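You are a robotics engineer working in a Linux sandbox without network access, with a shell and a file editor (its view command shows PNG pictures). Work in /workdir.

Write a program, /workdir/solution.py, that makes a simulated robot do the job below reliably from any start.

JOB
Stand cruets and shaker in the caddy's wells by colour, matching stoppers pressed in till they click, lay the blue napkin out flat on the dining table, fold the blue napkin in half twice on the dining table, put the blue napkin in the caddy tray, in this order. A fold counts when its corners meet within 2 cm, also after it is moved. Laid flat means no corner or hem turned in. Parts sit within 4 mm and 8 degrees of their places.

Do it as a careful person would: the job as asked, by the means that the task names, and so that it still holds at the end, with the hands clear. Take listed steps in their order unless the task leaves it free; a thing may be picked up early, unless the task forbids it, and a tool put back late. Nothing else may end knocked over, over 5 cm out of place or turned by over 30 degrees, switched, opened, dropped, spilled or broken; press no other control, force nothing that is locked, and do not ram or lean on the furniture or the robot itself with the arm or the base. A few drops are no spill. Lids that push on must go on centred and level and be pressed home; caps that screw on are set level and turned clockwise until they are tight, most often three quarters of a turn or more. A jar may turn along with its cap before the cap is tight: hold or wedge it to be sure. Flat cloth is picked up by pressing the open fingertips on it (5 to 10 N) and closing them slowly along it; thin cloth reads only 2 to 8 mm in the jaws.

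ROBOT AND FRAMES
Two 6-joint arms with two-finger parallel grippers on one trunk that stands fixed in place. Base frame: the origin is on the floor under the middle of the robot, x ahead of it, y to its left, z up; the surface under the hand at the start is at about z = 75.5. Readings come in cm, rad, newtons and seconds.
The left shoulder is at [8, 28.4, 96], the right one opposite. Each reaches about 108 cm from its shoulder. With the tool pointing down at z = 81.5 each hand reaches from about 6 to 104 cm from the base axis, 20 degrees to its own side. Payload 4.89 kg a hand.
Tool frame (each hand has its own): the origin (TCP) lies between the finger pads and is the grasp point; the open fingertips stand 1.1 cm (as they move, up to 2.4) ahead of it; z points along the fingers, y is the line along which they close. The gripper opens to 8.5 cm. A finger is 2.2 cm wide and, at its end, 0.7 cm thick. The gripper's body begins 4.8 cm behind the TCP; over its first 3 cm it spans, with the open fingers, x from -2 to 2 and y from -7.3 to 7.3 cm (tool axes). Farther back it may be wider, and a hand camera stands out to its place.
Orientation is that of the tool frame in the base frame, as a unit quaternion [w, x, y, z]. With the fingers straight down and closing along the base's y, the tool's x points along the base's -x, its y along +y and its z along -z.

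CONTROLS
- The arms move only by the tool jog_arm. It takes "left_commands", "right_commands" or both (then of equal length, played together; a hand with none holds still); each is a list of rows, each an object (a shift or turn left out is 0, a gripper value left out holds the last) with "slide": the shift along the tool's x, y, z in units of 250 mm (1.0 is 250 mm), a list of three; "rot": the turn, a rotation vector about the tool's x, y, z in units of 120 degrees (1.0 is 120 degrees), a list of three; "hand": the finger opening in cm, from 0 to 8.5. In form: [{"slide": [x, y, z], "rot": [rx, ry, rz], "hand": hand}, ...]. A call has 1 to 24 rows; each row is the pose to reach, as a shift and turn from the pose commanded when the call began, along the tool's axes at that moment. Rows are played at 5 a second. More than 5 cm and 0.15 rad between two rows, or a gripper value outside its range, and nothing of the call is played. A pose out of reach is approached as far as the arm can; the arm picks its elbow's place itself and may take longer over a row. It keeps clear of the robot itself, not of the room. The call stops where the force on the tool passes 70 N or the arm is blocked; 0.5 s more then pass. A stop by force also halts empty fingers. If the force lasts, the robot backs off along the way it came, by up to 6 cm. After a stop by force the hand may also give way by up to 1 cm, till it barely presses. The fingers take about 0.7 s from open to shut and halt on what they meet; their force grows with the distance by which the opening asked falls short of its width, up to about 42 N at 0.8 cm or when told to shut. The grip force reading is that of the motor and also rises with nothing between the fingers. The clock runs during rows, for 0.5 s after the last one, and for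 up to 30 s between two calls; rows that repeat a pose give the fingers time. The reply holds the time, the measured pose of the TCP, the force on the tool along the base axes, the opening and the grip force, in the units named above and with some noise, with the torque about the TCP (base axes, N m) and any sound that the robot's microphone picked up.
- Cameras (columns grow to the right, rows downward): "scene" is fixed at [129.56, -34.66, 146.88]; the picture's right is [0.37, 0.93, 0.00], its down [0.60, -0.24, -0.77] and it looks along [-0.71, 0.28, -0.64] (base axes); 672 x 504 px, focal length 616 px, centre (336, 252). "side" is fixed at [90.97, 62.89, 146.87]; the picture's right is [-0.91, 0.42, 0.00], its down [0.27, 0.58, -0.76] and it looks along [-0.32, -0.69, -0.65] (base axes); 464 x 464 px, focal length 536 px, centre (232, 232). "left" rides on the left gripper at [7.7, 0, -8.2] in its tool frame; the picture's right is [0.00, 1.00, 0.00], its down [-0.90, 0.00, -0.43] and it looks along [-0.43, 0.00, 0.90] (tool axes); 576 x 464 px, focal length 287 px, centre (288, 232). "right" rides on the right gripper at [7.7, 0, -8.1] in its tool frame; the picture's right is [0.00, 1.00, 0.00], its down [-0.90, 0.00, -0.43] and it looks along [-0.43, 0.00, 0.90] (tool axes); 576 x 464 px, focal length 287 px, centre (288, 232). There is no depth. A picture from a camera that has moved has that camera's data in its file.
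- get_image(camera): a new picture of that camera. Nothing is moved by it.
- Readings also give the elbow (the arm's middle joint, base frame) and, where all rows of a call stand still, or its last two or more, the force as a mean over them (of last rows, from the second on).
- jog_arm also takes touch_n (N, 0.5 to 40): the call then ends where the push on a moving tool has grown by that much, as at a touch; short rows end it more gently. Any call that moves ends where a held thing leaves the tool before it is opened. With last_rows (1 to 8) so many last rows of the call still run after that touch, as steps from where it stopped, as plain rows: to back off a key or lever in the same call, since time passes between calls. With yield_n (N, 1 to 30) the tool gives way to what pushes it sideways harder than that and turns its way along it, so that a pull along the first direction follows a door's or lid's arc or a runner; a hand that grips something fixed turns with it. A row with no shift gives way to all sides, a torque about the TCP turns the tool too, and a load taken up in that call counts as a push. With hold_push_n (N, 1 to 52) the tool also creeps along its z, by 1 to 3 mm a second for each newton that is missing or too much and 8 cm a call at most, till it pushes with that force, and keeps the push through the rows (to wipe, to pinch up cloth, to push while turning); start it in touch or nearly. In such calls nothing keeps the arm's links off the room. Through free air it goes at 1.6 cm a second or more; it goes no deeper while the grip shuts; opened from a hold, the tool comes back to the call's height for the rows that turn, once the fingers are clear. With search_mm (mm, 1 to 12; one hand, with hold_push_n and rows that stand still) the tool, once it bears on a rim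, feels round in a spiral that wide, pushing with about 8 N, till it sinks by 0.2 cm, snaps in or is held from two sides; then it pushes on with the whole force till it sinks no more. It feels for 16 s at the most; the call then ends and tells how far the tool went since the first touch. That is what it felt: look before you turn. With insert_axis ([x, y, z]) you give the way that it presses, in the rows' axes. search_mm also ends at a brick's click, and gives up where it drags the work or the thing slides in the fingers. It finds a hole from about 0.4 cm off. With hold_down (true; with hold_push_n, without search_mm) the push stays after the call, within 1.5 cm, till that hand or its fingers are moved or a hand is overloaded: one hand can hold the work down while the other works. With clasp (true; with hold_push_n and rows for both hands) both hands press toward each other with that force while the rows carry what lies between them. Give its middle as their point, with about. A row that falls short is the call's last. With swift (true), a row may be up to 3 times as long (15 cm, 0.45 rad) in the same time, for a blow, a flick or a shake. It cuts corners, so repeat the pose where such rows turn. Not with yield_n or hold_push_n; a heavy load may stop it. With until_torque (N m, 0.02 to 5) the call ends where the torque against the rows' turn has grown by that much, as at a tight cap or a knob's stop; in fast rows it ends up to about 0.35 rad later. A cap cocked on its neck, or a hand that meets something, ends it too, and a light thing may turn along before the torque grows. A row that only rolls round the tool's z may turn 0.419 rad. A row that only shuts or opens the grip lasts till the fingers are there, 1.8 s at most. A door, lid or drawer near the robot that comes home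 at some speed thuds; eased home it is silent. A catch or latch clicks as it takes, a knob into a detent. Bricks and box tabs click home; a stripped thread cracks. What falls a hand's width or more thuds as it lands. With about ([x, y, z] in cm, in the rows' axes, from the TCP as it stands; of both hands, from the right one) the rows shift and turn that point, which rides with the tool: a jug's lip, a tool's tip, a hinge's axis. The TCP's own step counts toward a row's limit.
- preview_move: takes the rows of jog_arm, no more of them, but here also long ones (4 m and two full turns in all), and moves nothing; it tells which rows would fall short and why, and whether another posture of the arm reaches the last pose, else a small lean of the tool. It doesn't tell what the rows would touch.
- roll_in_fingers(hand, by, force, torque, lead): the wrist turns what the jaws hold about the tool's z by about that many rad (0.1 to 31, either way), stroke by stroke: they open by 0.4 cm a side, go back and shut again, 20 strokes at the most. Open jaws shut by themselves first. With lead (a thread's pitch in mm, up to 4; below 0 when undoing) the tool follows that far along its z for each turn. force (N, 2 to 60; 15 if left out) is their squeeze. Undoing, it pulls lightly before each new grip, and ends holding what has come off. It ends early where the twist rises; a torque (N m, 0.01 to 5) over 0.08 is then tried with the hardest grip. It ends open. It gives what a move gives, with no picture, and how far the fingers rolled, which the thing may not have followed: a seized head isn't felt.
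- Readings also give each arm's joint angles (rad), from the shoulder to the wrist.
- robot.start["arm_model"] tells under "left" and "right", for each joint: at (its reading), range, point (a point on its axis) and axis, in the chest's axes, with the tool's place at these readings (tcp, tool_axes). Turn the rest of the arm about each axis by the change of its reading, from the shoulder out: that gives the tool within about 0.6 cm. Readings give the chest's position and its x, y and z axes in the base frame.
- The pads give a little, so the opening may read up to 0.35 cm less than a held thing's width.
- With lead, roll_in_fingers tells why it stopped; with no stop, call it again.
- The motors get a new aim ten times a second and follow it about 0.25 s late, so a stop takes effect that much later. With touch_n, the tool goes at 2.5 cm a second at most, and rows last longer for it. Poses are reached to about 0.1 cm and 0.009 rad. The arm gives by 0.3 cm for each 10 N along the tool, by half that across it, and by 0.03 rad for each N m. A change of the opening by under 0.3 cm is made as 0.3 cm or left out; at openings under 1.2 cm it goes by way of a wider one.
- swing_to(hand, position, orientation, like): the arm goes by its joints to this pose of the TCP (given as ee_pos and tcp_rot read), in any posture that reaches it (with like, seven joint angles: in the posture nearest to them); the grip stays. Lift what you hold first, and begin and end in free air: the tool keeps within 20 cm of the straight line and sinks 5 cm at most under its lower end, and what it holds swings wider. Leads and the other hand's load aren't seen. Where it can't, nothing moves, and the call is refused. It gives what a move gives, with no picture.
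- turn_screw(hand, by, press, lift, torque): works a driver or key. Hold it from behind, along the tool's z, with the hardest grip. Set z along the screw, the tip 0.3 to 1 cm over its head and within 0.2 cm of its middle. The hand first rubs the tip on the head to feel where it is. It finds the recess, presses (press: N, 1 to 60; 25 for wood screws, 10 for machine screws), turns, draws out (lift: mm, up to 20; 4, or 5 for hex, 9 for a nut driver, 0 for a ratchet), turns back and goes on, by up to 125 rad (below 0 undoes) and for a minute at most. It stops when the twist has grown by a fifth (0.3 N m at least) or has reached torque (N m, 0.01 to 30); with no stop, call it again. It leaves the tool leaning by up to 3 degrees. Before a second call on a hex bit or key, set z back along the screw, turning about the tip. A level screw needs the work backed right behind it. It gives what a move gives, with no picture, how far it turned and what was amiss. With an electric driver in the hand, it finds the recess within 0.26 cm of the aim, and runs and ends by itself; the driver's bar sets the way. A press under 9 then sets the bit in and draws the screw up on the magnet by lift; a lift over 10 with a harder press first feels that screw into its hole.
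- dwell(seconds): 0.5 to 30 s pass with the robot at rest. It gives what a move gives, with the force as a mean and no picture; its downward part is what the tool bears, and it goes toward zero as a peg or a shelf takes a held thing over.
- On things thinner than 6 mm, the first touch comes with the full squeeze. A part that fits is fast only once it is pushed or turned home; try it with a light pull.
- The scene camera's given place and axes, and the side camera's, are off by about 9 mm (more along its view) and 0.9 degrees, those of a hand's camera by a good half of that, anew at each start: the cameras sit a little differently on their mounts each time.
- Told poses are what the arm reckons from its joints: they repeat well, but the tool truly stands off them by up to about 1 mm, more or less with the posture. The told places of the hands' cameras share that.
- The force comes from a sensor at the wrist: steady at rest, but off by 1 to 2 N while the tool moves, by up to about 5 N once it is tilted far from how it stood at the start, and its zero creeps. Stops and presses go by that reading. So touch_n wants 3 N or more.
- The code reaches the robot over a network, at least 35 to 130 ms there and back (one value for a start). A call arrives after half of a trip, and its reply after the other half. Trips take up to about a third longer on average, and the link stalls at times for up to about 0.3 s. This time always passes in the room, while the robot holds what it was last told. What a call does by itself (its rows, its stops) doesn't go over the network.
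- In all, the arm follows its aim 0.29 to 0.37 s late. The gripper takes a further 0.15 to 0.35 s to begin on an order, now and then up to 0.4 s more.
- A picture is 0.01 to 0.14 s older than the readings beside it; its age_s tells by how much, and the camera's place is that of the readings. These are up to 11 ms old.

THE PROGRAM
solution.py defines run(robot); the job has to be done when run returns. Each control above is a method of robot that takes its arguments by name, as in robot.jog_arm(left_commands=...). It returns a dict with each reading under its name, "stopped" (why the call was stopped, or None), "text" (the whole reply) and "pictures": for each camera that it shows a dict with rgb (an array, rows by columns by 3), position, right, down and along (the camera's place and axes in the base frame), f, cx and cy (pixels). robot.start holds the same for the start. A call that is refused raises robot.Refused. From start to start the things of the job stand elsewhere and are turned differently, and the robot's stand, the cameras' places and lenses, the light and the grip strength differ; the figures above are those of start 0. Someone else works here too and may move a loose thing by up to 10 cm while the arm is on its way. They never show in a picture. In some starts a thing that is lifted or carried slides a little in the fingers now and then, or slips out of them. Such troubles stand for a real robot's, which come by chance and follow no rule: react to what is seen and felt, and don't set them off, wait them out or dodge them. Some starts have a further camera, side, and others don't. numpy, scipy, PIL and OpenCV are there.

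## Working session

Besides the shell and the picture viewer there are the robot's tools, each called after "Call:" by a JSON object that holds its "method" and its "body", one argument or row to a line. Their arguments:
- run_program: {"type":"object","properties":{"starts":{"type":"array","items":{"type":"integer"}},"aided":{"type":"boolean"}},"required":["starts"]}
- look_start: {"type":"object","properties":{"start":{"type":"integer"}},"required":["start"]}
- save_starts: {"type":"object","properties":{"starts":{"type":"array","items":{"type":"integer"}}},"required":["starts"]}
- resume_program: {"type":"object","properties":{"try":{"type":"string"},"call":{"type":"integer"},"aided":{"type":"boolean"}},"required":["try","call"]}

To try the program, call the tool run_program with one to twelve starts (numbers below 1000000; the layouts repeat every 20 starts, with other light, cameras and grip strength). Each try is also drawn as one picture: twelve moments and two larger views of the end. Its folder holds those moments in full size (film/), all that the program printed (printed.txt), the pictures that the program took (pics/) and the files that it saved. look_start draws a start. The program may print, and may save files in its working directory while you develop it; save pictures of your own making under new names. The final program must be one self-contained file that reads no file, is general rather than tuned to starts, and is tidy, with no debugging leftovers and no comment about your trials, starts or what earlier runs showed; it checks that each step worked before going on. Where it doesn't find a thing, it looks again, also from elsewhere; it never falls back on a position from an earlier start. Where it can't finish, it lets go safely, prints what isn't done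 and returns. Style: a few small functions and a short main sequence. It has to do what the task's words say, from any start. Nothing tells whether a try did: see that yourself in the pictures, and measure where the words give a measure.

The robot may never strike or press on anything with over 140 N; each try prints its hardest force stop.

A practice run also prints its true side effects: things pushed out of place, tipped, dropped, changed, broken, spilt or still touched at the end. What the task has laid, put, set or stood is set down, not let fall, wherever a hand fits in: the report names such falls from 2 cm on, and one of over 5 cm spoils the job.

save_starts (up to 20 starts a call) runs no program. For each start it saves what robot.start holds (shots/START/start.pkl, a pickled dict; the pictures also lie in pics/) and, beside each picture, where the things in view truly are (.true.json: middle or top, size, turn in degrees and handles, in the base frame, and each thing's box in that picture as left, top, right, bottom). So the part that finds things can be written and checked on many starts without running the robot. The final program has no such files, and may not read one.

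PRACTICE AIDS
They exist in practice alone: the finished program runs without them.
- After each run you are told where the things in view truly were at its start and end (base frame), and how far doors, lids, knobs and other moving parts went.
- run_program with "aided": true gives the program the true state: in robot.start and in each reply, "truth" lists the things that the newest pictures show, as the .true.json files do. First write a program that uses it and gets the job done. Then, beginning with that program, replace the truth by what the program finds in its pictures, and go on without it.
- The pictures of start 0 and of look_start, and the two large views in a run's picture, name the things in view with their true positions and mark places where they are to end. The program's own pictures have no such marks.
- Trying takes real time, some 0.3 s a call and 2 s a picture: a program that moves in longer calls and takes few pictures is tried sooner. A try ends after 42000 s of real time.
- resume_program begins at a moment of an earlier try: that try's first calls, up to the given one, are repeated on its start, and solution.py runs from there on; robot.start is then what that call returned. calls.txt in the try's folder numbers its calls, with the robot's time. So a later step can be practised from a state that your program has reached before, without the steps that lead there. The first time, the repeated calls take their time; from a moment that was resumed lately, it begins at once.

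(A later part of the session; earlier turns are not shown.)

```bash
cd /workdir && cat src/b_find.py
```

```text
# ---- Finding things in pictures ----

# A shape: (height, radius) from the foot up, the span that has the part's colour, the circles
# that show on its top, and the tilts at which it can rest on a flat end and on its side.
Shape = namedtuple('Shape', 'outline coloured rims standing lying')
CRUET = Shape(((0, 1.9), (5.4, 1.9), (6.6, 1.15), (8.0, 1.1)), (0, 8.0), (1.1, 0.68), (0,), (90,))
SHAKER = Shape(((0, 1.9), (4.1, 1.9), (5.0, 1.35), (5.9, 1.35), (6.4, 0.9)), (0, 5.0), (0.9,), (0,), (90,))
STOPPER = Shape(((0, 0.65), (0.8, 0.65), (0.81, 1.1), (1.75, 1.1), (2.0, 0.92)), (0.8, 2.0), (0.92,), (0, 180), (63, 90))

Part = namedtuple('Part', 'name shape colour')
BOTTLES = (Part('soy cruet', CRUET, 'black'), Part('chili cruet', CRUET, 'red'),
           Part('vinegar cruet', CRUET, 'white'), Part('sesame shaker', SHAKER, 'green'))
STOPPERS = tuple(Part(f'{part.colour} stopper', STOPPER, part.colour) for part in BOTTLES if part.shape is CRUET)

# The caddy, in the axes of its tray: a row of four wells stands ahead of the tray.
FLOOR, RIM, WALL = 0.6, 3.0, 0.8
TRAY_HALF = np.array([9.3, 10.0])
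WELLS = np.array([(13.3, 5.2 * k) for k in (-1.5, -0.5, 0.5, 1.5)])
RING = (2.0, 2.3)

Sighting = namedtuple('Sighting', 'score xy tilt heading')
Cloth = namedtuple('Cloth', 'xy outline')


def likeness(image, colour):
    """How much each pixel looks like the colour, from 0 to 1."""
    red, green, blue = np.moveaxis(cv2.GaussianBlur(image.astype(np.float32), (0, 0), 1), -1, 0)
    light = np.maximum(np.maximum(red, green), blue)
    warm = (red - blue) / (light + 12)
    if colour == 'red':
        return ramp((green - blue) / np.maximum(red - blue, 1), 0.24, 0.14) * ramp((red - green) / (light + 12), 0.2, 0.4)
    if colour == 'green':
        return ramp((green - np.maximum(red, blue)) / (light + 12), -0.05, 0.08)
    if colour == 'blue':
        return ramp(-warm, 0.05, 0.2)
    if colour == 'yellow':
        return ramp((green - blue) / (light + 12), 0.35, 0.5) * ramp(green / (red + 1), 0.68, 0.76)
    grey = ramp(warm, 0.42, 0.22) * ramp(warm, -0.25, -0.1) * ramp((green - red) / (light + 12), 0.15, 0.08)
    return grey * (ramp(light, 90, 140) if colour == 'white' else ramp(light, 140, 90))


def edges(image, floor):
    """Edge strength and doubled edge direction as complex numbers of size up to 1."""
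    down, across = np.gradient(cv2.GaussianBlur(image.astype(np.float32), (0, 0), 1.1), axis=(0, 1))
    doubled = np.atleast_3d((down + 1j * across) ** 2).sum(2)
    size = np.sqrt(np.abs(doubled))
    return doubled / (size * (size + floor) + 1e-9)


def correlate(image, kernel):
    return sum(cv2.filter2D(part(image).astype(np.float32), -1, part(kernel).astype(np.float32),
                            borderType=cv2.BORDER_CONSTANT) for part in (np.real, np.imag))


def peak(scores):
    return np.unravel_index(np.argmax(scores), scores.shape)


def find_circles(view, near, z, radii, reach, cell=0.04):
    """Score and centre of the best set of level, concentric circles at height z."""
    points = grid(near, reach + max(radii) + 0.3, cell)
    offsets = grid((0, 0), max(radii) + 0.2, cell) @ [1, 1j]
    weights = sum(np.exp(-0.5 * ((abs(offsets) - radius) / (1.5 * cell)) ** 2) for radius in radii)
    kernel = weights / weights.sum() * np.exp(2j * np.angle(offsets))
    scores = correlate(edges(16 * np.sqrt(view.sample(at_height(points, z))), 150 * cell), kernel)
    best = peak(scores * (length(points - near) <= reach))
    return scores[best], points[best]


def height_of(shape):
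    return shape.outline[-1][0]


def radius_of(shape):
    return max(radius for _, radius in shape.outline)


def middle_height(shape, tilt):
    """How high the middle of a part lies above what it rests on."""
    up, out = np.cos(np.radians(tilt)), np.sin(np.radians(tilt))
    return max(radius * out - (h - height_of(shape) / 2) * up for h, radius in shape.outline)


def draw(view, shape, middle, tilt, heading, plane, cell):
    """Shades of the part's faces, and its coloured area, as seen on a level grid of points."""
    frame = Rotation.from_euler('yz', [tilt, heading], degrees=True)
    ring = unit(np.arange(0, 360, 15)).T
    shades, paint = np.zeros((2,) + plane.shape[:2], np.float32)

    def fill(circles, shade, coloured):
        points = middle + frame.apply(np.vstack([at_height(ring * r, h - height_of(shape) / 2) for h, r in circles]))
        flat = (view.on_plane(view.pixels(points), plane[0, 0, 2]) - plane[0, 0, :2]) / cell
        hull = cv2.convexHull(np.int32(16 * flat[:, ::-1]))
        cv2.fillConvexPoly(shades, hull, shade, shift=4)
        cv2.fillConvexPoly(paint, hull, float(coloured), shift=4)

    sections = list(zip(shape.outline, shape.outline[1:]))
    top_in_view = frame.apply([0, 0, 1]) @ (view.eye - middle) > 0
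    for low, high in sections if top_in_view else sections[::-1]:
        coloured = shape.coloured[0] <= low[0] and high[0] <= shape.coloured[1]
        fill([low, high], 1.0 if coloured else 2.0, coloured)
    for k, radius in enumerate(shape.rims if top_in_view else ()):
        fill([(height_of(shape), radius)], 2.0 - k, k == 0 and shape is not SHAKER)
    return shades, paint


def match(view, shape, colour, place, floor, poses):
    """Which of the poses best explains the colour and the edges about a place."""
    cell, size = (0.07, 3.2) if shape is STOPPER else (0.14, 8.5)
    plane = at_height(grid(place, size, cell), floor + shape.outline[0][1])
    like, seen = likeness(view.sample(plane, view.masked), colour), edges(16 * np.sqrt(view.sample(plane)), 4)
    pixels, close = view.pixels(plane), length(plane[..., :2] - place) < 0.3 * size
    sightings = []
    for tilt, heading in poses:
        z = floor + middle_height(shape, tilt)
        middle = at_height(view.on_plane(pixels[len(pixels) // 2, len(pixels) // 2], z), z)
        shades, paint = draw(view, shape, middle, tilt, heading, plane, cell)
        wide, narrow = (cv2.dilate(np.float32(shades > 0), np.ones((n, n))) for n in (11, 3))
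        lines = edges(shades, 0.1)
        contrast = correlate(like, paint / paint.sum() - (wide - narrow) / (wide - narrow).sum())
        scores = np.sqrt(ramp(contrast, 0, 1)) * correlate(seen, lines / abs(lines).sum()) * close
        sightings.append(Sighting(scores.max(), view.on_plane(pixels[peak(scores)], z), tilt, heading))
    return max(sightings, key=lambda sighting: sighting.score)


def candidates(view, shape, colour, near, reach, floor):
    """Places within reach of near where the colour stands out at the part's size."""
    cell, radius = 0.2, radius_of(shape)
    points = grid(near, reach + 4, cell)
    like = likeness(view.sample(at_height(points, floor + shape.outline[0][1]), view.masked), colour)
    blobs = cv2.GaussianBlur(like, (0, 0), 0.7 * radius / cell) - cv2.GaussianBlur(like, (0, 0), 1.6 * radius / cell)
    blobs *= (blobs == cv2.dilate(blobs, np.ones((9, 9)))) * (length(points - near) < reach + 3)
    return points[blobs > 0.05][np.argsort(-blobs[blobs > 0.05])[:8]]


def spot_part(part, floor_at, allowed, view, near, reach):
    """The part's most likely pose in the picture: standing, lying or on its head."""
    def best_pose(place, floor, step):
        poses = [(tilt, 0) for tilt in part.shape.standing]
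        poses += [(tilt, heading) for tilt in part.shape.lying for heading in range(-180, 180, step)]
        return match(view, part.shape, part.colour, place, floor, poses)

    rough = [best_pose(place, floor_at(place), 30)
             for place in candidates(view, part.shape, part.colour, near, reach, floor_at(near))]
    best = max((sighting for sighting in rough if allowed(sighting.xy)), key=lambda each: each.score, default=None)
    if best is None or best.score < 0.1:
        return None
    floor = floor_at(best.xy)
    middle = at_height(best.xy, floor + middle_height(part.shape, best.tilt))
    best = best_pose(view.on_plane(view.pixels(middle), floor + part.shape.outline[0][1]), floor, 10)
    if best.tilt == 0:
        score, xy = find_circles(view, best.xy, floor + height_of(part.shape), part.shape.rims, 0.4)
        best = best._replace(xy=xy) if score > 0.2 else best
    return best if best.score > 0.14 else None


def match_caddy(view, near, reach, headings, cell):
    """Score and tray of the best fit of the caddy's rims to the picture's edges."""
    points = grid(near, reach + 19, cell)
    seen = edges(16 * np.sqrt(view.sample(at_height(points, RIM))), 4)
    fits = []
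    for heading in headings:
        local = Box(np.zeros(2), heading).inner(grid((0, 0), 19, cell))
        walls = abs((abs(local) - TRAY_HALF).max(-1) - WALL / 2) - WALL / 2
        rings = abs(length(local[:, :, None] - WELLS).min(-1) - np.mean(RING)) - np.ptp(RING) / 2
        lines = edges(ramp(np.minimum(walls, rings), cell / 2, -cell / 2), 0.1)
        scores = correlate(seen, lines / abs(lines).sum()) * (length(points - near) <= reach)
        fits.append((scores.max(), Box(points[peak(scores)], heading, TRAY_HALF + WALL, RIM)))
    return max(fits, key=lambda fit: fit[0])


def spot_caddy(view, near, reach):
    _, rough = match_caddy(view, near, reach, range(-180, 180, 4), 0.3)
    score, caddy = match_caddy(view, rough.xy, 1.5, rough.heading + np.arange(-4, 4.1, 0.5), 0.12)
    return caddy if score > 0.22 else None


def well_colours(view, caddy):
    """Which well has which colour."""
    rings = caddy.outer(WELLS)[:, None] + np.mean(RING) * unit(np.arange(0, 360, 6)).T
    likes = [view.sample(at_height(rings, RIM - 0.2), likeness(view.rgb, part.colour)).mean(1) for part in BOTTLES]
    return {part.colour: WELLS[k] for part, k in zip(BOTTLES, linear_sum_assignment(likes, maximize=True)[1])}


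def largest_patch(mask, points):
    """The outline of the largest patch of a mask over a grid of points; empty if there is none."""
    patches = cv2.morphologyEx(np.uint8(mask), cv2.MORPH_OPEN, np.ones((3, 3)))
    contours = cv2.findContours(patches, cv2.RETR_EXTERNAL, cv2.CHAIN_APPROX_NONE)[0]
    if not contours:
        return np.zeros((0, 2))
    columns, rows = max(contours, key=cv2.contourArea)[:, 0].T
    return points[rows, columns]


def area(outline):
    return cv2.contourArea(np.float32(outline)) if len(outline) else 0.0


def box_of(outline, top=0):
    """The smallest rectangle round an outline, heading most nearly along x."""
    turned = Box(np.zeros(2), wrapped(cv2.minAreaRect(np.float32(outline))[2], 90))
    low, high = turned.inner(outline).min(0), turned.inner(outline).max(0)
    return Box(turned.outer((low + high) / 2), turned.heading, (high - low) / 2, top)


def spot_drying_tray(view, near, reach):
    points = grid(near, reach + 17, 0.2)
    outline = largest_patch(likeness(view.sample(at_height(points, 1.0), view.masked), 'yellow') > 0.5, points)
    return box_of(outline, 1.1) if area(outline) > 150 else None


def spot_napkin(view, near, reach):
    """The napkin's outline, anticlockwise, a point each millimetre, taken half way up the edge's blur."""
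    points = grid(near, reach + 18, 0.1)
    image = view.sample(at_height(points, 0.2), view.masked).astype(np.float32)
    rough = np.uint8(likeness(image, 'blue') > 0.5)
    blueness = cv2.GaussianBlur(image[..., 2] - image[..., 0], (0, 0), 1.5)
    inside, outside = (cv2.erode(mask, np.ones((9, 9))).astype(np.float32) for mask in (rough, 1 - rough))
    cloth, ground = (cv2.GaussianBlur(blueness * mask, (0, 0), 8) / (cv2.GaussianBlur(mask, (0, 0), 8) + 1e-6)
                     for mask in (inside, outside))
    outline = largest_patch((inside > 0) | (outside == 0) & (blueness > (cloth + ground) / 2), points)
    if area(outline) < 60:
        return None
    outline = gaussian_filter1d(outline, 1.5, axis=0, mode='wrap')
    outline = outline if cv2.contourArea(np.float32(outline), True) > 0 else outline[::-1]
    way = np.cumsum(length(outline - np.roll(outline, 1, 0)))
    outline = np.stack([np.interp(np.arange(0, way[-1], 0.1), way, part) for part in outline.T], -1)
    return Cloth(outline.mean(0), outline)
```

```bash
cd /workdir && cat src/c_survey.py src/d_parts.py
```

```text
# ---- Looking round the table ----

AHEAD = np.array([70.0, 0.0])
LOOKOUTS = np.array([(x, y) for x in (55, 72, 89) for y in range(-54, 55, 18)], float)


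class Table:
    """What is known of the table: its near edge and where the things on it are."""

    def __init__(self, caddy, drying_tray, napkin):
        self.caddy, self.drying_tray, self.napkin = caddy, drying_tray, napkin
        self.edge, self.wells, self.loose, self.seated = 0.0, {}, {}, []

    def well(self, part):
        return self.caddy.outer(self.wells[part.colour])

    def row_of_wells(self):
        return Box(self.caddy.outer(WELLS.mean(0)), self.caddy.heading, np.ptp(WELLS, axis=0) / 2 + 3, RIM)

    def holders(self):
        return [self.caddy, self.row_of_wells(), self.drying_tray]

    def floor(self, xy):
        return FLOOR - 0.05 if min(box.gap(xy) for box in self.holders()) < 0 else 0.0

    def obstacles(self):
        seated = [Box(self.well(part), 0, (1.7, 1.7), FLOOR + height_of(CRUET) + 1.2) for part in self.seated]
        return [*self.holders(), box_of(self.napkin.outline, 4), *self.loose.values(), *seated]

    def note(self, part, sighting):
        """Keeps the room that a loose part takes up."""
        half = (height_of(part.shape) / 2 if sighting.tilt % 180 else radius_of(part.shape), radius_of(part.shape))
        top = self.floor(sighting.xy) + 2 * middle_height(part.shape, sighting.tilt)
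        self.loose[part] = Box(sighting.xy, sighting.heading, half, top)


def hand_for(xy):
    """The right hand, which serves the caddy, wherever it reaches well."""
    return 'right' if length(xy - ARM_BASE['right']) < 82 or xy[1] < 0 else 'left'


def park(bot, *hands):
    for hand in hands:
        rest = np.array([55, 52 * SIDE[hand]])
        if length(bot.place(hand) - rest) > 1:
            bot.go(hand, Aim(z=max(bot.height(hand), 16)), Aim(rest, 22, 0, UPRIGHT, OPEN))


def look_aim(xy, height, yaw):
    """Where a hand's camera has a place in good view from so high above the table."""
    return Aim(xy + unit(yaw) * (7.7 - 0.24 * height), height - 10.5, yaw, UPRIGHT, OPEN)


def look(bot, hand, xy, height, yaw=0):
    aim = look_aim(xy, height, yaw)
    bot.go(hand, Aim(z=max(bot.height(hand), min(aim.z, 16))), aim, Aim())
    return bot.view(hand)


def find(bot, spot, name, height, near=None):
    """Looks for a thing near a place, then all over the table, till two looks from above agree on it."""
    if near is None:
        glimpse = spot(bot.view('scene'), AHEAD, 45)
        near = glimpse.xy if glimpse else AHEAD
    for place in (near, *LOOKOUTS[np.argsort(length(LOOKOUTS - near))]):
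        last = None
        for yaw in (-50, 0, 50, 0, -50, 0):
            hand = hand_for(place)
            park(bot, *set(HANDS) - {hand})
            found = spot(look(bot, hand, place, height, yaw), place, 13)
            if found is None:
                break
            if last and length(found.xy - last.xy) < 0.03 * height and hand == hand_for(found.xy):
                return found
            last, place = found, found.xy
    raise Trouble(f'the {name} was not found')


def follow_caddy(bot, table):
    """Looks at the caddy from where the right hand is till it is seen to stand still; returns how far it had moved."""
    before = table.caddy
    for _ in range(8):
        last, table.caddy = table.caddy, spot_caddy(bot.view('right'), table.caddy.xy, 12) or table.caddy
        if length(table.caddy.xy - last.xy) < 0.3:
            break
        bot.wait(1)
    return length(table.caddy.xy - before.xy)


def fit_mount(pictures, marks):
    """The camera's correction under which all pictures agree on the marks' places, and how well they do."""
    fit = np.r_[np.zeros(6), np.ravel([mark[0] for mark in marks])]
    for reach in (1.8, 0.5):
        seen = []
        for picture in pictures:
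            view = View(picture, fit[:6])
            for k, (_, z, radii) in enumerate(marks):
                score, xy = find_circles(view, fit[6 + 2 * k:8 + 2 * k], z, radii, reach)
                seen += [(picture, k, view.pixels(at_height(xy, z)), z)] if score > 0.15 else []

        def misses(x):
            gaps = [View(picture, x[:6]).on_plane(pixel, z) - x[6 + 2 * k:8 + 2 * k] for picture, k, pixel, z in seen]
            return np.r_[np.ravel(gaps) / 0.05, x[:3] / 0.5, x[3:6] / 0.009]

        fit = least_squares(misses, least_squares(misses, fit, loss='soft_l1').x, loss='cauchy').x
    return fit[:6], (abs(misses(fit)[:-6]) < 3).sum() / (2 * len(pictures) * len(marks))


def calibrate(bot, marks):
    """Finds how the hand cameras sit on their mounts from level circles (xy, z, radii) seen from several sides."""
    middles = [np.mean([mark[0] for mark in circles], 0) for circles in marks]
    require(len(set(map(hand_for, middles))) == 2, 'each hand needs marks on its own side')
    pictures = {hand_for(middle): [] for middle in middles}
    for shift, height, yaw in (((0, 0), 26, -90), ((0, 11), 34, 0), ((-5, -9), 26, 0), ((0, 0), 26, 90)):
        bot.move({hand: [look_aim(middle + shift, height, yaw), Aim()] for hand, middle in zip(pictures, middles)})
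        for hand in pictures:
            pictures[hand].append(bot.view(hand).picture)
    for hand, circles in zip(pictures, marks):
        bot.mount[hand], agreement = fit_mount(pictures[hand], circles)
        require(agreement > 0.6, f'the {hand} camera could not be calibrated')


def feel_edge(bot, table):
    """Lowers the shut fingers in front of the table and feels for its edge."""
    x, y = table.napkin.outline[:, 0].min() - 12, table.napkin.xy[1]
    for back in range(7, 22, 7):
        bot.go('right', Aim(z=max(bot.height('right'), 12)), Aim((x - back, y), 4, 90, UPRIGHT, SHUT))
        if not bot.go('right', Aim(z=-1.5), touch_n=4):
            touched = bot.go('right', Aim((x + 12, y)), step=0.4, touch_n=3)
            edge = bot.place('right')[0] + 0.7
            bot.go('right', Aim((edge - 3, y)), Aim(z=14))
            require(touched, "the table's edge was not felt")
            return edge
    raise Trouble("the table's edge was not found")


def survey(bot):
    """Finds the things of the job and the table's edge, and calibrates the hand cameras on the way."""
    park(bot, *HANDS)
    table = Table(find(bot, spot_caddy, 'caddy', 36), find(bot, spot_drying_tray, 'drying tray', 38),
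                  find(bot, spot_napkin, 'napkin', 40))
    table.edge = feel_edge(bot, table)
    tops = []
    for part in BOTTLES + STOPPERS:
        sighting = locate(bot, table, part, table.drying_tray.xy, 28)
        table.note(part, sighting)
        tops += [(sighting.xy, table.loose[part].top, part.shape.rims)] if sighting.tilt == 0 else []
    calibrate(bot, [tops, [(well, RIM, RING) for well in table.caddy.outer(WELLS)]])
    table.caddy = find(bot, spot_caddy, 'caddy', 30, table.caddy.xy)
    table.wells = well_colours(bot.view(hand_for(table.caddy.xy)), table.caddy)
    return table


def locate(bot, table, part, near, height=22):
    """Finds a part on the table, away from the other things of its colour."""
    taken = [box for other, box in table.loose.items() if other.colour == part.colour and other != part]
    taken += [Box(table.caddy.outer(well), 0, (1, 1)) for well in WELLS]

    def allowed(xy):
        return xy[0] > table.edge and min(box.gap(xy) for box in taken) > 1

    return find(bot, partial(spot_part, part, table.floor, allowed), part.name, height, near)


# ---- Cruets, shaker and stoppers ----

def free_spot(table):
    """A place that both hands reach with the tool upright, well clear of the things and of the table's edge."""
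    places = grid((table.caddy.xy + table.drying_tray.xy) / 2, 24, 1).reshape(-1, 2)
    places = places[(length(places - ARM_BASE['left']) < 87) & (length(places - ARM_BASE['right']) < 80)]
    room = np.min([box.gap(places) for box in table.obstacles()], 0)
    inland = places[:, 0] - table.edge
    return places[np.argmax(np.minimum(np.minimum(room, 6), inland - 5) + 0.1 * inland)]


def free_yaw(table, xy, opening, liked):
    """The yaw nearest to the liked one at which the open fingers have room on both sides of a place."""
    yaws = np.arange(-135, 136, 15)
    fingers = xy + np.multiply.outer((-1, 1), (opening / 2 + 0.7) * unit(yaws + 90).T)
    room = np.min([abs(box.gap(fingers)) for box in table.obstacles()], (0, 1))
    return yaws[np.argmax(np.minimum(room, 2.2) - abs(yaws - liked) / 500)]


def jaws_for(part):
    return 2 * radius_of(part.shape) + 2.2


def grasp(bot, hand, part, xy, z, yaw, lean=UPRIGHT):
    """Comes down on a part with care and shuts the fingers on it."""
    bot.go(hand, Aim(xy, max(z + 6, 11), yaw, lean, jaws_for(part)))
    bot.go(hand, Aim(z=z), touch_n=5)
    require(bot.height(hand) < z + 1.5, f'the fingers met something above the {part.name}')
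    bot.go(hand, Aim(grip=SHUT))
    require(1 < bot.opening(hand) < 2 * radius_of(part.shape) + 0.4, f'the {part.name} is not in the fingers')


def pick(bot, table, hand, part, sighting, yaw, hold):
    """Grasps a part from above with the fingertips so high over what it rests on."""
    grasp(bot, hand, part, thick_end(part, sighting), table.floor(sighting.xy) + hold, yaw)


def thick_end(part, sighting):
    """Where a part is grasped: its middle, but a lying stopper's head."""
    return sighting.xy + 0.35 * unit(sighting.heading) * (part.shape is STOPPER and sighting.tilt % 180 > 0)


def carry(bot, table, hand, route, yaw, hold, girth=2.6):
    """Takes what a hand holds along a route, just high enough to clear the things on it."""
    stops = [bot.place(hand), *route]
    way = np.vstack([np.linspace(a, b, int(length(b - a) / 2) + 2) for a, b in zip(stops, stops[1:])])
    tops = maximum_filter1d(np.max([box.top * (box.gap(way) < girth) for box in table.obstacles()], 0), 3)
    yaws = np.interp(range(len(way)), (0, len(way) - 1), (bot.posture(hand)[3], yaw))
    bot.go(hand, *(Aim(xy, top + hold + 3.2, turn, grip=SHUT) for xy, top, turn in zip(way, tops, yaws)), step=2.2)
    require(bot.opening(hand) > 1, 'what the hand carried has slipped out')


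def open_and_rise(bot, hand, opening):
    bot.go(hand, Aim(grip=opening))
    bot.go(hand, Aim(z=max(bot.height(hand) + 3, 13)))


def set_down(bot, hand, part):
    """Lowers a part till it stands and lets go of it."""
    bot.go(hand, Aim(z=0.1, grip=SHUT), step=0.3, touch_n=3)
    open_and_rise(bot, hand, jaws_for(part))


def shift(bot, table, hand, part, sighting):
    """Brings a part to a free spot; one that lies is turned so that its top points away from the robot."""
    if sighting.tilt % 180:
        yaw = sighting.heading if abs(sighting.heading) <= 135 else wrapped(sighting.heading, 180)
        end_yaw, hold, girth = np.clip(wrapped(yaw - sighting.heading), -135, 135), 0.3, 4.8
    else:
        yaw = end_yaw = free_yaw(table, sighting.xy, jaws_for(part), 0)
        hold, girth = 0.4 if part.shape is STOPPER else 1.6, 2.6
    pick(bot, table, hand, part, sighting, yaw, hold)
    carry(bot, table, hand, [free_spot(table)], end_yaw, hold, girth)
    set_down(bot, hand, part)


def tip_up(bot, part, sighting):
    """Grasps a lying part with the tool leaning over its top, and leans the tool back till the part stands."""
    way, turn = unit(sighting.heading), min(sighting.tilt, 90)
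    low = 0.2 + 1.1 * unit(0.55 * turn)[1]
    grasp(bot, 'right', part, thick_end(part, sighting) - 0.3 * way, low, sighting.heading, 0.55 * turn * way)
    bot.go('right', Aim(z=height_of(part.shape) / 2 + 3, grip=SHUT), Aim(lean=-0.45 * turn * way, grip=SHUT), step=2)
    set_down(bot, 'right', part)


def lower_into(bot, xy, seat, margin):
    """Lowers the right hand to a seat, feeling round for the hole if it stops short; returns whether it got in."""
    bot.go('right', Aim(xy, grip=SHUT))
    bot.go('right', Aim(z=seat - 0.6, grip=SHUT), step=0.3, touch_n=4)
    if bot.height('right') > seat + margin:
        bot.go('right', Aim(), Aim(), hold_push_n=8, search_mm=4)
    return seat - 0.5 < bot.height('right') < seat + margin and bot.opening('right') > 1


def press_home(bot):
    """Presses harder and harder till the stopper clicks."""
    for push in (15, 25, 35, 50):
        if 'snap' not in bot.heard:
            bot.go('right', *[Aim()] * 4, hold_push_n=push)
    bot.go('right', Aim(z=bot.height('right') - 0.03 * min(-bot.force('right')[2], 0)))


def seat(bot, table, part, sighting):
    """Stands a bottle in its well or presses a stopper into its cruet; if it does not go in, it is put back."""
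    stopper, yaw = part.shape is STOPPER, wrapped(table.caddy.heading + 45, 180) - 135
    hold = 1.0 if stopper else RIM - FLOOR + 0.4
    pick(bot, table, 'right', part, sighting, free_yaw(table, sighting.xy, jaws_for(part), yaw), hold)
    carry(bot, table, 'right', [table.well(part) - 7 * unit(table.caddy.heading), table.well(part)], yaw, hold)
    if follow_caddy(bot, table) > 1:
        carry(bot, table, 'right', [table.well(part)], yaw, hold)
        follow_caddy(bot, table)
    bot.heard = ''
    if stopper:
        score, mouth = find_circles(bot.view('right'), table.well(part), FLOOR + height_of(CRUET), CRUET.rims, 0.7)
        done = score > 0.15 and lower_into(bot, mouth, FLOOR + height_of(CRUET) - 0.8 + hold, 0.5)
    else:
        _, well = find_circles(bot.view('right'), table.well(part), RIM, RING, 0.2)
        done = lower_into(bot, well, FLOOR + hold, 1.5)
    if not done:
        carry(bot, table, 'right', [free_spot(table)], yaw, hold + 1)
        set_down(bot, 'right', part)
        return
    if stopper:
        press_home(bot)
    open_and_rise(bot, 'right', 2 * radius_of(part.shape) + 1.4)
    table.seated.append(part)


def advance(bot, table, hand, part, sighting):
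    """The next move on a part's way from wherever and however it rests to its seat."""
    clear = min(box.gap(sighting.xy) for box in table.obstacles()) > 3
    if hand == 'right' and sighting.tilt == 0:
        seat(bot, table, part, sighting)
    elif hand == 'right' and clear and abs(sighting.heading) <= 30:
        tip_up(bot, part, sighting)
    else:
        shift(bot, table, hand, part, sighting)


def bring_home(bot, table, part):
    near = table.loose.pop(part).xy
    for _ in range(14):
        sighting = locate(bot, table, part, near)
        hand = hand_for(sighting.xy)
        try:
            advance(bot, table, hand, part, sighting)
        except Trouble:
            free_hand(bot, hand)
        if part in table.seated:
            return
        near = bot.place(hand)
    raise Trouble(f'the {part.name} could not be seated')


def free_hand(bot, hand):
    """After a mishap: sets down what the hand may still hold, opens it and lifts it clear."""
    bot.wait(1.5)
    if bot.state[hand + '_grip_force'] > 15 and bot.opening(hand) > 1:
        bot.go(hand, Aim(z=0.1), touch_n=3)
    open_and_rise(bot, hand, min(bot.opening(hand) + 2, OPEN))


def fill_wells(bot, table):
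    for parts in (BOTTLES, STOPPERS):
        for part in sorted(parts, key=lambda each: length(table.loose[each].xy - table.caddy.xy)):
            bring_home(bot, table, part)
```

```bash
cd /workdir && cat src/e_cloth.py src/f_main.py
```

```text
# ---- Laying the napkin out flat ----

NAPKIN = 29.5
DIAGONAL = NAPKIN * np.sqrt(2)

Corner = namedtuple('Corner', 'score xy inward')
Bite = namedtuple('Bite', 'xy yaw opening')


def see_napkin(bot, table, height=40):
    table.napkin = find(bot, spot_napkin, 'napkin', height, table.napkin.xy)
    return table.napkin.outline


def napkin_site(table):
    """The middle of the free stretch of the table between the caddy and the drying tray."""
    ys = np.linspace(table.caddy.xy[1], table.drying_tray.xy[1], 150)
    cover = grid((table.edge + 18, 0), NAPKIN / 2, 1).reshape(-1, 2) * (1, 1)
    room = [min(box.gap(cover + (0, y)).min() for box in table.holders()) for y in ys]
    return np.array([table.edge + 20, ys[np.argmax(room)]])


def sharp_corners(outline):
    """The outline's tips in their order, scored by how much they look like a corner of the cloth."""
    def legs(reach):
        return ((np.roll(outline, turn, 0) - outline) @ [1, 1j] for turn in (-reach, reach))

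    (ahead, behind), (near_ahead, near_behind) = legs(30), legs(10)
    wide, narrow = (np.angle(b / a, deg=True) % 360 for a, b in ((ahead, behind), (near_ahead, near_behind)))
    straight = ramp(np.minimum(abs(ahead), abs(behind)), 2.3, 2.85)
    scores = 0.05 + straight * np.exp(-((wide - 88) / 35) ** 2) * ramp(narrow, 145, 115)
    tips = np.flatnonzero((narrow == minimum_filter1d(narrow, 40, mode='wrap')) & (narrow < 165))
    return [Corner(scores[k], outline[k], np.angle(ahead[k], deg=True) + wide[k] / 2) for k in tips]


def best_hem(outline):
    """For each hand a tip: the likeliest ends of a hem that runs across, else the best tip alone."""
    corners = sharp_corners(outline)
    best = max(corners, key=lambda corner: corner.score)
    choices = [(0.03, {hand_for(best.xy): best})]
    for k, first in enumerate(corners):
        between = 0
        for second in corners[k + 1:] + corners[:k]:
            hem = second.xy - first.xy
            fits = ramp(length(hem), 18, 23) * ramp(length(hem), 35, 31) * ramp(abs(hem[1]) / length(hem), 0.5, 0.8)
            ends = dict(zip(HANDS, (second, first) if hem[1] > 0 else (first, second)))
            choices.append((first.score * second.score * (1.1 - between) * fits, ends))
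            between = max(between, second.score)
    return max(choices, key=lambda choice: choice[0])[1]


def corners_of(outline):
    """The near right, near left, far left and far right corner."""
    return outline[np.argmax(box_of(outline).inner(outline) @ [[-1, -1, 1, 1], [-1, 1, 1, -1]], 0)]


def flaw(outline, side):
    """How far an outline is from a square with this side, at the worst place."""
    box = box_of(outline)
    corners = box.outer(box.half * [(1, 1), (1, -1), (-1, 1), (-1, -1)])
    blunt = length(outline - corners[:, None]).min(1).max() / 1.4
    return max(abs(2 * box.half - side).max(), -box.gap(outline).min(), blunt)


def touch_down(bot, bites):
    park(bot, *set(HANDS) - set(bites))
    bot.move({hand: [Aim(z=max(bot.height(hand), 12)), Aim(bite.xy, 12, bite.yaw, UPRIGHT, bite.opening), Aim(z=5)]
              for hand, bite in bites.items()})
    for hand, bite in bites.items():
        require(bot.go(hand, Aim(z=-0.6 - setback(bite.opening)), step=0.4, touch_n=4), 'a hand found no table')


def gather(bot, bites, push):
    """Presses the open fingertips on the cloth and closes them slowly along it."""
    touch_down(bot, bites)
    bot.move({hand: [Aim(bite.xy, bot.height(hand) + setback(bite.opening) - setback(grip), grip=grip)
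                     for grip in (bite.opening, *np.linspace(bite.opening, 1.3, int(1.5 * bite.opening)), SHUT, SHUT)]
              for hand, bite in bites.items()}, hold_push_n=push)


def holding(bot, hands):
    return all(0.1 < bot.opening(hand) < 1.5 for hand in hands)


def spread_back(bot, ways, opening):
    """Opens the fingers on the table so that the outer one draws the gathered cloth out flat, and lifts them."""
    grips = (SHUT, SHUT, *np.arange(1.3, opening, 0.7), *[opening] * 4)
    bot.move({hand: [Aim(bot.place(hand) + way * grip / 2, grip=grip) for grip in grips] for hand, way in ways.items()},
             step=0.8, hold_push_n=4)
    bot.move({hand: [Aim(z=12)] for hand in ways}, step=2)


def trail_down(bot, ends, heading, drop, travel, lean=UPRIGHT, floor=0):
    """Lays hanging cloth down by drawing it along the heading; the fingertips stop over the ends."""
    course = ((0, drop + 2), (0.3, 0.85 * drop), (0.6, 0.5 * drop), (0.82, 0.18 * drop), (0.92, 1),
              (1, 0.3 + length(lean) / 60))
    paths = {hand: [Aim(end + (part - 1) * travel * unit(heading), floor + height, lean=lean) for part, height in course]
             for hand, end in ends.items()}
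    bot.move({hand: path[:1] for hand, path in paths.items()}, step=2.5)
    bot.move({hand: path[1:] for hand, path in paths.items()}, step=1.8)


def pull_taut(bot):
    """Moves the hands apart till the hem between them is just taut; returns how far apart they are."""
    def pull():
        bot.wait(0.5)
        return (bot.force('right') - bot.force('left'))[1] / 2

    slack, middle = pull(), (bot.place('left') + bot.place('right')) / 2
    bot.move({hand: [Aim(middle + (0, 15 * SIDE[hand]))] for hand in HANDS}, step=0.25, touch_n=3)
    return length(bot.place('left') - bot.place('right')) - np.clip(pull() - slack - 0.5, 0, 6) / 5


def shake_out(bot, outline, site, opening):
    """Lifts the napkin by the ends of a hem or by one corner, lets it hang open and trails it down on the site."""
    corners = best_hem(outline)
    ahead = 1 if np.mean([corner.xy[0] for corner in corners.values()]) > outline[:, 0].mean() else -1
    outward = {hand: bearing((ahead, SIDE[hand])) for hand in corners}
    bites, yaws = {}, {}
    for hand, corner in corners.items():
        turn = wrapped(outward[hand] + 180 - corner.inward)
        yaws[hand] = wrapped(corner.inward + turn / 2 + 90, 180) + turn / 2
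        bites[hand] = Bite(corner.xy + (opening / 2 + 1) * unit(corner.inward), yaws[hand] - turn, opening)
    gather(bot, bites, 7)
    if not holding(bot, bites):
        return spread_back(bot, {hand: -unit(corner.inward) for hand, corner in corners.items()}, opening)
    paired = len(bites) == 2
    heading, size = (90 - 90 * ahead, NAPKIN) if paired else (*outward.values(), 0.95 * DIAGONAL)
    start = site - (size / 2 - 3) * unit(heading)
    bot.move({hand: [Aim(z=12), Aim(start + (0, 9.5 * paired * SIDE[hand]), size + 1.7, yaws[hand])] for hand in bites},
             step=2.5)
    span = pull_taut(bot) if paired and holding(bot, bites) else 19 * paired
    ends = {hand: site + (size / 2 - 4.5) * unit(heading) + (0, SIDE[hand] * span / 2) for hand in bites}
    trail_down(bot, ends, heading, size - 3, size)
    spread_back(bot, {hand: unit(outward[hand]) for hand in bites}, opening + 0.4)


def stretch(bot, corners):
    """Draws opposite corners apart with the fingertips till the diagonals have their length."""
    for left, right in sorted((corners[[1, 3]], corners[[2, 0]]), key=lambda pair: length(pair[0] - pair[1])):
        way, slack = unit(bearing(left - right)), DIAGONAL - length(left - right)
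        if slack < 0.4:
            continue
        tips = {'left': left - 1.3 * way, 'right': right + 1.3 * way}
        touch_down(bot, {hand: Bite(tip, wrapped(bearing(way), 180), SHUT) for hand, tip in tips.items()})
        bot.move({hand: [Aim(), Aim(tip + SIDE[hand] * way * slack / 2), Aim()] for hand, tip in tips.items()},
                 step=0.4, hold_push_n=4)
        bot.move({hand: [Aim(z=6)] for hand in HANDS}, step=2)


def lay_flat(bot, table):
    """Shakes out and stretches the napkin till it lies on the free table as a square."""
    flaws, shakes = [], 0
    while shakes < 9:
        outline, site = see_napkin(bot, table), napkin_site(table)
        spread = area(outline) / NAPKIN ** 2
        free = min(box.gap(outline).min() for box in table.holders()) > -0.3 and outline[:, 0].min() > table.edge
        flaws.append(flaw(outline, NAPKIN))
        if free and spread > 0.97 and flaws[-1] < 0.75:
            return
        if free and spread > 0.85 and len(flaws) < 6 and (len(flaws) < 3 or flaws[-1] < flaws[-2] - 0.15):
            stretch(bot, corners_of(outline))
        else:
            shake_out(bot, outline, site, 4 if shakes % 3 == 0 and spread < 0.5 else 5.5)
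            flaws, shakes = [], shakes + 1
    raise Trouble('the napkin does not lie flat')


# ---- Folding and stowing the napkin ----
#
# Fingertips that gather on top of folded cloth leave the lower layers behind. So the first fold
# ends with the hems just over the table's edge, where a finger can scoop up all layers at once.

def let_go(bot, hand, opening):
    """Opens the fingers a little and draws them off the cloth along their length."""
    bot.go(hand, Aim(grip=opening), Aim())
    back = bot.position(hand) + bot.rotation(hand).apply([0, 0, -4])
    bot.go(hand, Aim(back[:2], back[2]), Aim(z=13, lean=UPRIGHT), step=2)


def scoop(bot, edge, y):
    """Brings the right hand's lower finger up under the overhanging hems and shuts the upper one on them."""
    def lower_tip(x, z, grip=7):
        x, z = (edge + x, z) + grip / 2 * unit(42) + setback(grip) * unit(-48)
        return Aim((x, y), z, 90, (-42, 0), grip)

    bot.go('right', lower_tip(-5, 8), lower_tip(-4, 0), lower_tip(-3, -3.5), step=3)
    bot.go('right', lower_tip(-0.15, -3.5), lower_tip(-0.15, -0.5), lower_tip(0.3, 0.45), step=0.7)
    bot.go('right', *(lower_tip(0.3, 0.45, grip) for grip in (*np.linspace(6.3, 1.3, 8), SHUT, SHUT)))


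def fold_once(bot, table):
    """Lifts the napkin by its middle line, so that the halves hang together, and lays it along the table's edge.

    The left hand keeps its end of the fold.
    """
    site, corners = napkin_site(table), corners_of(table.napkin.outline)
    ends = {'left': corners[[1, 2]].mean(0) + (0.05, 0), 'right': corners[[0, 3]].mean(0) + (0.3, 0)}
    across = bearing(ends['left'] - ends['right'])
    gather(bot, {hand: Bite(end - 2 * SIDE[hand] * unit(across), across - 90 - 90 * SIDE[hand], 4)
                 for hand, end in ends.items()}, 13)
    require(holding(bot, HANDS), 'the middle of the napkin was not picked up')
    ys = {hand: site[1] + SIDE[hand] * length(bot.place('left') - bot.place('right')) / 2 for hand in HANDS}
    bot.move({hand: [Aim(z=16.7), Aim((table.edge + 10, y), yaw=-90 * SIDE[hand])] for hand, y in ys.items()}, step=2)
    require(holding(bot, HANDS), 'the napkin slipped')
    trail_down(bot, {hand: np.array([table.edge + 12.7, y]) for hand, y in ys.items()}, 0, 12.7, 17, (30, 0))
    let_go(bot, 'right', 2.5)
    middle = np.array([table.edge + 5, site[1]])
    table.napkin = spot_napkin(look(bot, 'right', middle, 30), middle, 5) or table.napkin
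    hem = corners_of(table.napkin.outline)[:2]
    require(abs(length(hem[1] - hem[0]) - NAPKIN) < 1.2 and abs(hem[:, 0] - table.edge + 0.6).max() < 1,
            'the first fold does not lie along the edge')


def fold_again(bot, table):
    """Rolls the left end of the strip over onto the right one, with a hand at each of its corners."""
    right, left = corners_of(table.napkin.outline)[:2, 1]
    scoop(bot, table.edge, left - 2.3)
    require(holding(bot, HANDS), 'the end of the strip was not picked up')

    def aim(hand, part):
        x, y, z = bot.position(hand)
        roll = min(part / 0.85, 1)
        x -= 0.4 * part + 0.7 * SIDE[hand] * np.sin(np.pi * roll)
        z += np.interp(part, (0, 0.2, 0.4, 0.7, 1), (0, 5.4, 7.2, 5.4, 0.7))
        return Aim((x, y + part * (left + right + 0.3 - 2 * y)), z, SIDE[hand] * (180 * roll - 90), grip=SHUT)

    bot.move({hand: [aim(hand, part) for part in np.arange(1, 11) / 10] for hand in HANDS}, step=1.5)
    bot.go('right', Aim(z=bot.height('right') + 0.3, grip=1.3), Aim(), Aim(bot.place('right') - (5, 0)), Aim(z=13), step=1)
    let_go(bot, 'left', 2.5)


def fold_twice(bot, table):
    fold_once(bot, table)
    fold_again(bot, table)
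    require(flaw(see_napkin(bot, table, 28), NAPKIN / 2 + 0.4) < 1.5, 'the corners of the folds do not meet')


def stow(bot, table):
    """Carries the folded napkin by its corners, tilted so that it hangs flat, and trails it into the caddy's tray."""
    scoop(bot, table.edge, corners_of(table.napkin.outline)[0, 1] + 3.3)
    require(holding(bot, ['right']), 'the folded napkin was not picked up')
    tilt, start = TILT[0], bot.place('right')
    bot.go('right', Aim(start + (2, 0), 4.5), Aim(start + (8, 3), 13), Aim(start + (11, 4), 21, 90 + tilt, tilt * unit(90 + tilt)),
           step=2)
    bot.go('right', Aim(table.caddy.outer((2, 0))), step=2.5)
    follow_caddy(bot, table)
    heading = wrapped(table.caddy.heading, 90) + tilt
    end = Box(table.caddy.xy, heading - tilt).outer((-6, -4.2))
    bot.go('right', Aim(yaw=heading + 90))
    trail_down(bot, {'right': end}, heading + 180, 16, 14.5, tilt * unit(heading + 90) - 10 * unit(heading), FLOOR + 0.5)
    let_go(bot, 'right', 1.3)
    table.napkin = table.napkin._replace(xy=table.caddy.xy)
    outline = see_napkin(bot, table, 28)
    require(table.caddy.gap(outline).max() < 0 and flaw(outline, NAPKIN / 2 + 0.4) < 3, 'the napkin is not neatly in the tray')


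def drop_cloth(bot, table):
    """After a mishap: lays down what the hands still hold of the napkin, well away from the table's edge."""
    hands = [hand for hand in HANDS if holding(bot, [hand])]
    for hand in set(HANDS) - set(hands):
        open_and_rise(bot, hand, min(bot.opening(hand) + 2, OPEN))
    if len(hands) == 1:
        park(bot, *set(HANDS) - set(hands))
    if hands:
        offset = napkin_site(table) + (5, 0) - np.mean([bot.place(hand) for hand in hands], 0)
        bot.move({hand: [Aim(z=max(bot.height(hand), 6)), Aim(bot.place(hand) + offset), Aim(z=1.5)] for hand in hands}, step=2)
    for hand in hands:
        let_go(bot, hand, 3)


TILT = [25]


# ---- The job ----

def retried(times, attempt, recover):
    """Makes attempts till one works, recovering after each that does not."""
    for left in reversed(range(times)):
        try:
            return attempt()
        except Trouble:
            recover()
            if not left:
                raise


def run(robot):
    bot = Bot(robot)
    steps = ['bottles in their wells and stoppered', 'napkin laid flat', 'napkin folded twice', 'napkin in the caddy']
    done = 0

    def napkin_steps():
        nonlocal done
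        for done, step in enumerate((lay_flat, fold_twice, stow), 1):
            step(bot, table)

    try:
        table = retried(3, partial(survey, bot), partial(park, bot, *HANDS))
        fill_wells(bot, table)
        retried(6, napkin_steps, partial(drop_cloth, bot, table))
    except Trouble as trouble:
        print(f'Stopped because {trouble}. Not done: {"; ".join(steps[done:])}.')
    park(bot, *HANDS)
```

```bash
cd /workdir && cat dev/hook.py dev/mk.sh dev/sh.py dev/ev.py dev/mock.py
```

```text
import pickle as _pk, functools as _ft
LOG=[]; TAG=['']; B=[None]
def note(*a): print('%4d'%B[0].robot.n,*[np.round(x,2).tolist() if isinstance(x,(np.ndarray,float,np.floating)) else x for x in a],file=open('notes.txt','a'))
class Count:
    def __init__(s,r): s.r=r; s.n=0
    def __getattr__(s,k):
        a=getattr(s.r,k)
        if k in('start','Refused'): return a
        def f(**o):
            s.n+=1; rep=a(**o)
            if rep.get('stopped') and 'changed' not in rep['stopped']: note('STOP',rep['stopped'][:90],rep['left_ee_pos'],rep['right_ee_pos'])
            if rep.get('heard') and 'snap' not in rep['heard']: note('HEARD',rep['heard'])
            return rep
        return f
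_init=Bot.__init__
def _i(self,r): _init(self,Count(r)); B[0]=self
Bot.__init__=_i
_view=Bot.view
def _logview(self,camera):
    v=_view(self,camera); p=dict(v.picture,cam=camera,tag=TAG[0],truth=self.state.get('truth'),mount=self.mount[camera].copy(),t=self.state['t'],n=self.robot.n)
    if camera in HANDS: p['posture']=self.posture(camera); p['w']=self.opening(camera)
    LOG.append(p); return v
Bot.view=_logview
def pic(cam,tag): t=TAG[0]; TAG[0]=tag; v=B[0].view(cam); TAG[0]=t; return v
def truth(n): return next((t for t in B[0].state.get('truth') or [] if t['name']==n),None)
def dump(): _pk.dump(LOG,open('log.pkl','wb'))
def wrap(name,before=None,after=None,tag=None):
    f=globals()[name]
    def g(*a,**k):
        t=TAG[0]
        if tag: TAG[0]=tag(*a,**k) if callable(tag) else tag
        try:
            if before: before(*a,**k)
            r=f(*a,**k)
            if after: after(r,*a,**k)
            return r
        finally: TAG[0]=t
    globals()[name]=g
_ti=Trouble.__init__
def _t(self,m): _ti(self,m); note('TROUBLE',m[:110])
Trouble.__init__=_t
def gaps(tag):
    t=truth('blue napkin')
    if not t: return
    K=np.array(t['own_corners']); D=length(K[:,None]-K)
    if np.sort(D.ravel())[7]>12: return note('  ',tag,'open',t['lies_open'],'diag',D[0,2],D[1,3])
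    if D.max()>20:
        K=K[np.argsort(K[:,1])]; return note('  ',tag,'R',K[:2].ravel()-np.tile([TB[0].edge,0,75.5],2),'L',K[2:].ravel()-np.tile([TB[0].edge,0,75.5],2))
    note('  ',tag,'MAX %.1f'%D.max(),(K-K.mean(0)).round(1)[:,:2].tolist(),'x',K[:,0].mean()-TB[0].edge,'top',t['top_z'])
def err(name,xy):
    t=truth(name); return None if t is None else (np.round(xy-t['centre'][:2],2).tolist(),t['tilt'])
TB=[None]
wrap('survey',tag='survey',after=lambda r,b:(TB.__setitem__(0,r),note('survey t',b.state['t'],'edge',r.edge,r.caddy[:2],r.drying_tray[:3],{k:v[1] for k,v in r.wells.items()})))
wrap('fit_mount',after=lambda r,*a:note('mount',r[0][:3],r[1]))
wrap('locate',tag=lambda b,t,p,*a:'loc '+p.name)
wrap('advance',tag=lambda b,t,h,p,s:'adv '+p.name,before=lambda b,t,h,p,s:note(p.name,h,'%.2f'%s.score,s.xy,s.tilt,s.heading,err(p.name,s.xy)))
wrap('lower_into',after=lambda r,b,xy,z,m:note('   in',r,b.height('right')-z,b.place('right')-xy,b.heard))
wrap('press_home',after=lambda r,b:note('   press',b.heard))
wrap('see_napkin',tag=lambda b,t,h=40:'flat' if h==40 else 'quarter',after=lambda o,b,t,h=40:(note('nap t',round(b.state['t']),'area',area(o)/NAPKIN**2,'flaw',flaw(o,NAPKIN if h==40 else NAPKIN/2+.4),2*box_of(o).half,box_of(o).xy),gaps('true')))
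wrap('gather',after=lambda r,b,q,p:note('   gather',[(h[0],x.xy.round().tolist(),b.opening(h)) for h,x in q.items()]))
wrap('scoop',before=lambda b,e,y:gaps('pre'),after=lambda r,b,e,y:(pic('right','scoop'),note('   scoop',b.opening('right'),b.force('right')),gaps('post')))
wrap('fold_once',tag='strip'); wrap('stow',tag='stow')
_run=run
def run(robot):
    try: _run(robot)
    finally: dump()
cd /workdir; cat src/[a-y]_*.py dev/hook.py "${@}" > solution.py; python -m py_compile solution.py
from ev import *
# usage: sh.py run tags(comma; tag or cam:tag) width [half]
run,tags,w=sys.argv[1],sys.argv[2].split(','),int(sys.argv[3]); half=float(sys.argv[4]) if len(sys.argv)>4 else 20
ims=[];T=[]
fs=sorted(sum((glob.glob(f'/workdir/runs/{r}*/log.pkl') for r in run.split(',')),[]),key=lambda f:int(f.split('start')[1].split('/')[0]))
for f in fs:
    L=pickle.load(open(f,'rb'))
    for tg in tags:
        k=-1
        if '#' in tg: tg,k=tg.split('#'); k=int(k)
        P=[p for p in L if tg in(p['tag'],p['cam']+':'+p['tag'])]
        if not P or k>=len(P): ims.append(np.zeros((300,300,3))); T.append(''); continue
        p=P[k]; v=mkview(p); t=next((t for t in p['truth'] or [] if t['name']=='blue napkin'),None)
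        if t: c=np.array(t['centre'])
        else:
            m=likeness(v.masked,'blue')>.5; c=at_height(v.on_plane(np.median(np.argwhere(m),0)[::-1],76),76) if m.any() else np.array([65,0,76])
        if p['cam'] in HANDS and p['posture'][2]>88: im=v.sample(at_height(grid(c[:2],half,half/200)[::-1,::-1],75.8))
        elif p['cam'] in HANDS: im=v.rgb[:,56:520]
        else: im=cv2.getRectSubPix(v.rgb,(int(2*half*v.f/length(c-v.eye)),)*2,tuple(map(float,v.pixels(c))))
        ims.append(im); T.append(f.split('start')[1].split('/')[0]+' '+tg)
ims[0]=cv2.resize(ims[0],(300,300))
mont(ims,len(tags) if len(tags)>3 else len(tags)*(8//len(tags) if len(tags)>1 else 6),w,tags=T)
import sys,pickle,glob,time; sys.path.insert(0,'/workdir/dev')
from mont import *
import os
for f in sorted(glob.glob('/workdir/src/[a-y]_*.py')): exec(compile(open(f).read(),f,'exec'))
cv2.setNumThreads(1)
NAMES={'soy cruet':(CRUET,'black'),'chili cruet':(CRUET,'red'),'vinegar cruet':(CRUET,'white'),'sesame shaker':(SHAKER,'green'),'black stopper':(STOPPER,'black'),'red stopper':(STOPPER,'red'),'white stopper':(STOPPER,'white')}
def mkview(p,mount=None):
    v=View(p,p.get('mount',np.zeros(6)) if mount is None else mount)
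    if 'posture' in p: v.hide_fingers(p['posture'][:3],tool_rotation(p['posture'][3],p['posture'][4:]),p['w'])
    elif 'pose' in p: v.hide_fingers(p['pose'][0],Rotation.from_matrix(p['pose'][1]),p['w'])
    return v
def inrect(t,xy):
    d=np.asarray(xy)-t['centre'][:2]; u=unit(t['yaw']); return abs(d@u)<t['size'][0]/2 and abs(d@[-u[1],u[0]])<t['size'][1]/2
def floorfn(L):
    R={}
    for p in L:
        for t in p['truth'] or []:
            if t['name'] in('table caddy','yellow drying tray'): R.setdefault(t['name'],t)
    return lambda xy: 76.05 if any(inrect(t,xy) for t in R.values()) else 75.5
def crop(v,xy,z,s=None,shape=None,half=6):
    G=at_height(grid(xy,half,half/60),z); im=v.sample(G).copy()
    if s is not None:
        sh,_=draw(v,shape,at_height(s.xy,z),s.tilt,s.heading,G,half/60)
        e=(cv2.dilate(sh,np.ones((2,2)))!=cv2.erode(sh,np.ones((2,2)))); im[e]=im[e]//2+[0,127,127]
    return im
# smoke test: kinematic robot, pictures are the start's scene picture warped over the table plane
import sys,pickle,json,glob,runpy,os,numpy as np,cv2
from scipy.spatial.transform import Rotation as R
S=int(sys.argv[1]) if len(sys.argv)>1 else 0
st=pickle.load(open(f'/workdir/shots/{S}/start.pkl','rb')); T=json.load(open(glob.glob(f'/workdir/shots/{S}/pics/*scene.true.json')[0])); T=T if isinstance(T,list) else T['things']
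class Robot:
    class Refused(Exception): pass
    def __init__(s): s.start=dict(st,truth=T); s.s={k:v for k,v in s.start.items() if k!='pictures'}; s.n=0
    def rep(s,**k): s.n+=1; s.s['t']+=1; assert s.n<4000; return dict(s.s,**{'stopped':None,'text':'','heard':None,**k})
    def pose(s,h): return np.array(s.s[h+'_ee_pos']),R.from_quat(np.roll(s.s[h+'_tcp_rot'],-1))
    def jog_arm(s,**k):
        for h in('left','right'):
            rows=k.get(h+'_commands')
            if rows is None: continue
            assert 1<=len(rows)<=24; p,r=s.pose(h); lp,lr=p,r; json.dumps(rows)
            for w in rows:
                q=p+r.apply(np.array(w['slide'])*25); u=r*R.from_rotvec(np.radians(120)*np.array(w['rot']))
                if np.linalg.norm(q-lp)>5 or (lr.inv()*u).magnitude()>.15: raise s.Refused('row too long')
                lp,lr=q,u
                if 'hand' in w: assert 0<=w['hand']<=8.5; s.s[h+'_grip_width']=max(w['hand'],.3)
            s.s[h+'_ee_pos']=lp.tolist(); s.s[h+'_tcp_rot']=np.roll(lr.as_quat(),1).tolist()
        return s.rep()
    def dwell(s,seconds): assert .5<=seconds<=30; return s.rep()
    def preview_move(s,**k): return s.rep()
    def get_image(s,camera):
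        if camera in('scene','side'): return s.rep(pictures={camera:st['pictures'][camera]})
        p,r=s.pose(camera); c=dict(position=p+r.apply([7.7,0,-8.2]),right=r.apply([0,1,0]),down=r.apply([-.9026,0,-.4305]),along=r.apply([-.4305,0,.9026]),f=287,cx=288,cy=232)
        u,v=np.meshgrid(np.arange(576)-287.5,np.arange(464)-231.5); d=c['along']+(u[...,None]*c['right']+v[...,None]*c['down'])/287
        X=c['position']+d*(78-c['position'][2])/d[...,2:]; q=st['pictures']['scene']; D=X-q['position']; z=D@q['along']
        c['rgb']=cv2.remap(q['rgb'],np.float32(q['cx']+q['f']*(D@q['right'])/z),np.float32(q['cy']+q['f']*(D@q['down'])/z),1,borderValue=(120,65,35))
        return s.rep(pictures={camera:c})
os.makedirs('/tmp/mock',exist_ok=True); os.chdir('/tmp/mock'); open('notes.txt','w')
r=Robot(); runpy.run_path('/workdir/solution.py')['run'](r); print('mock ok',r.n,'calls')
```

```bash
cd /workdir && sh dev/mk.sh && wc -l solution.py
```

```text
1163 solution.py
```

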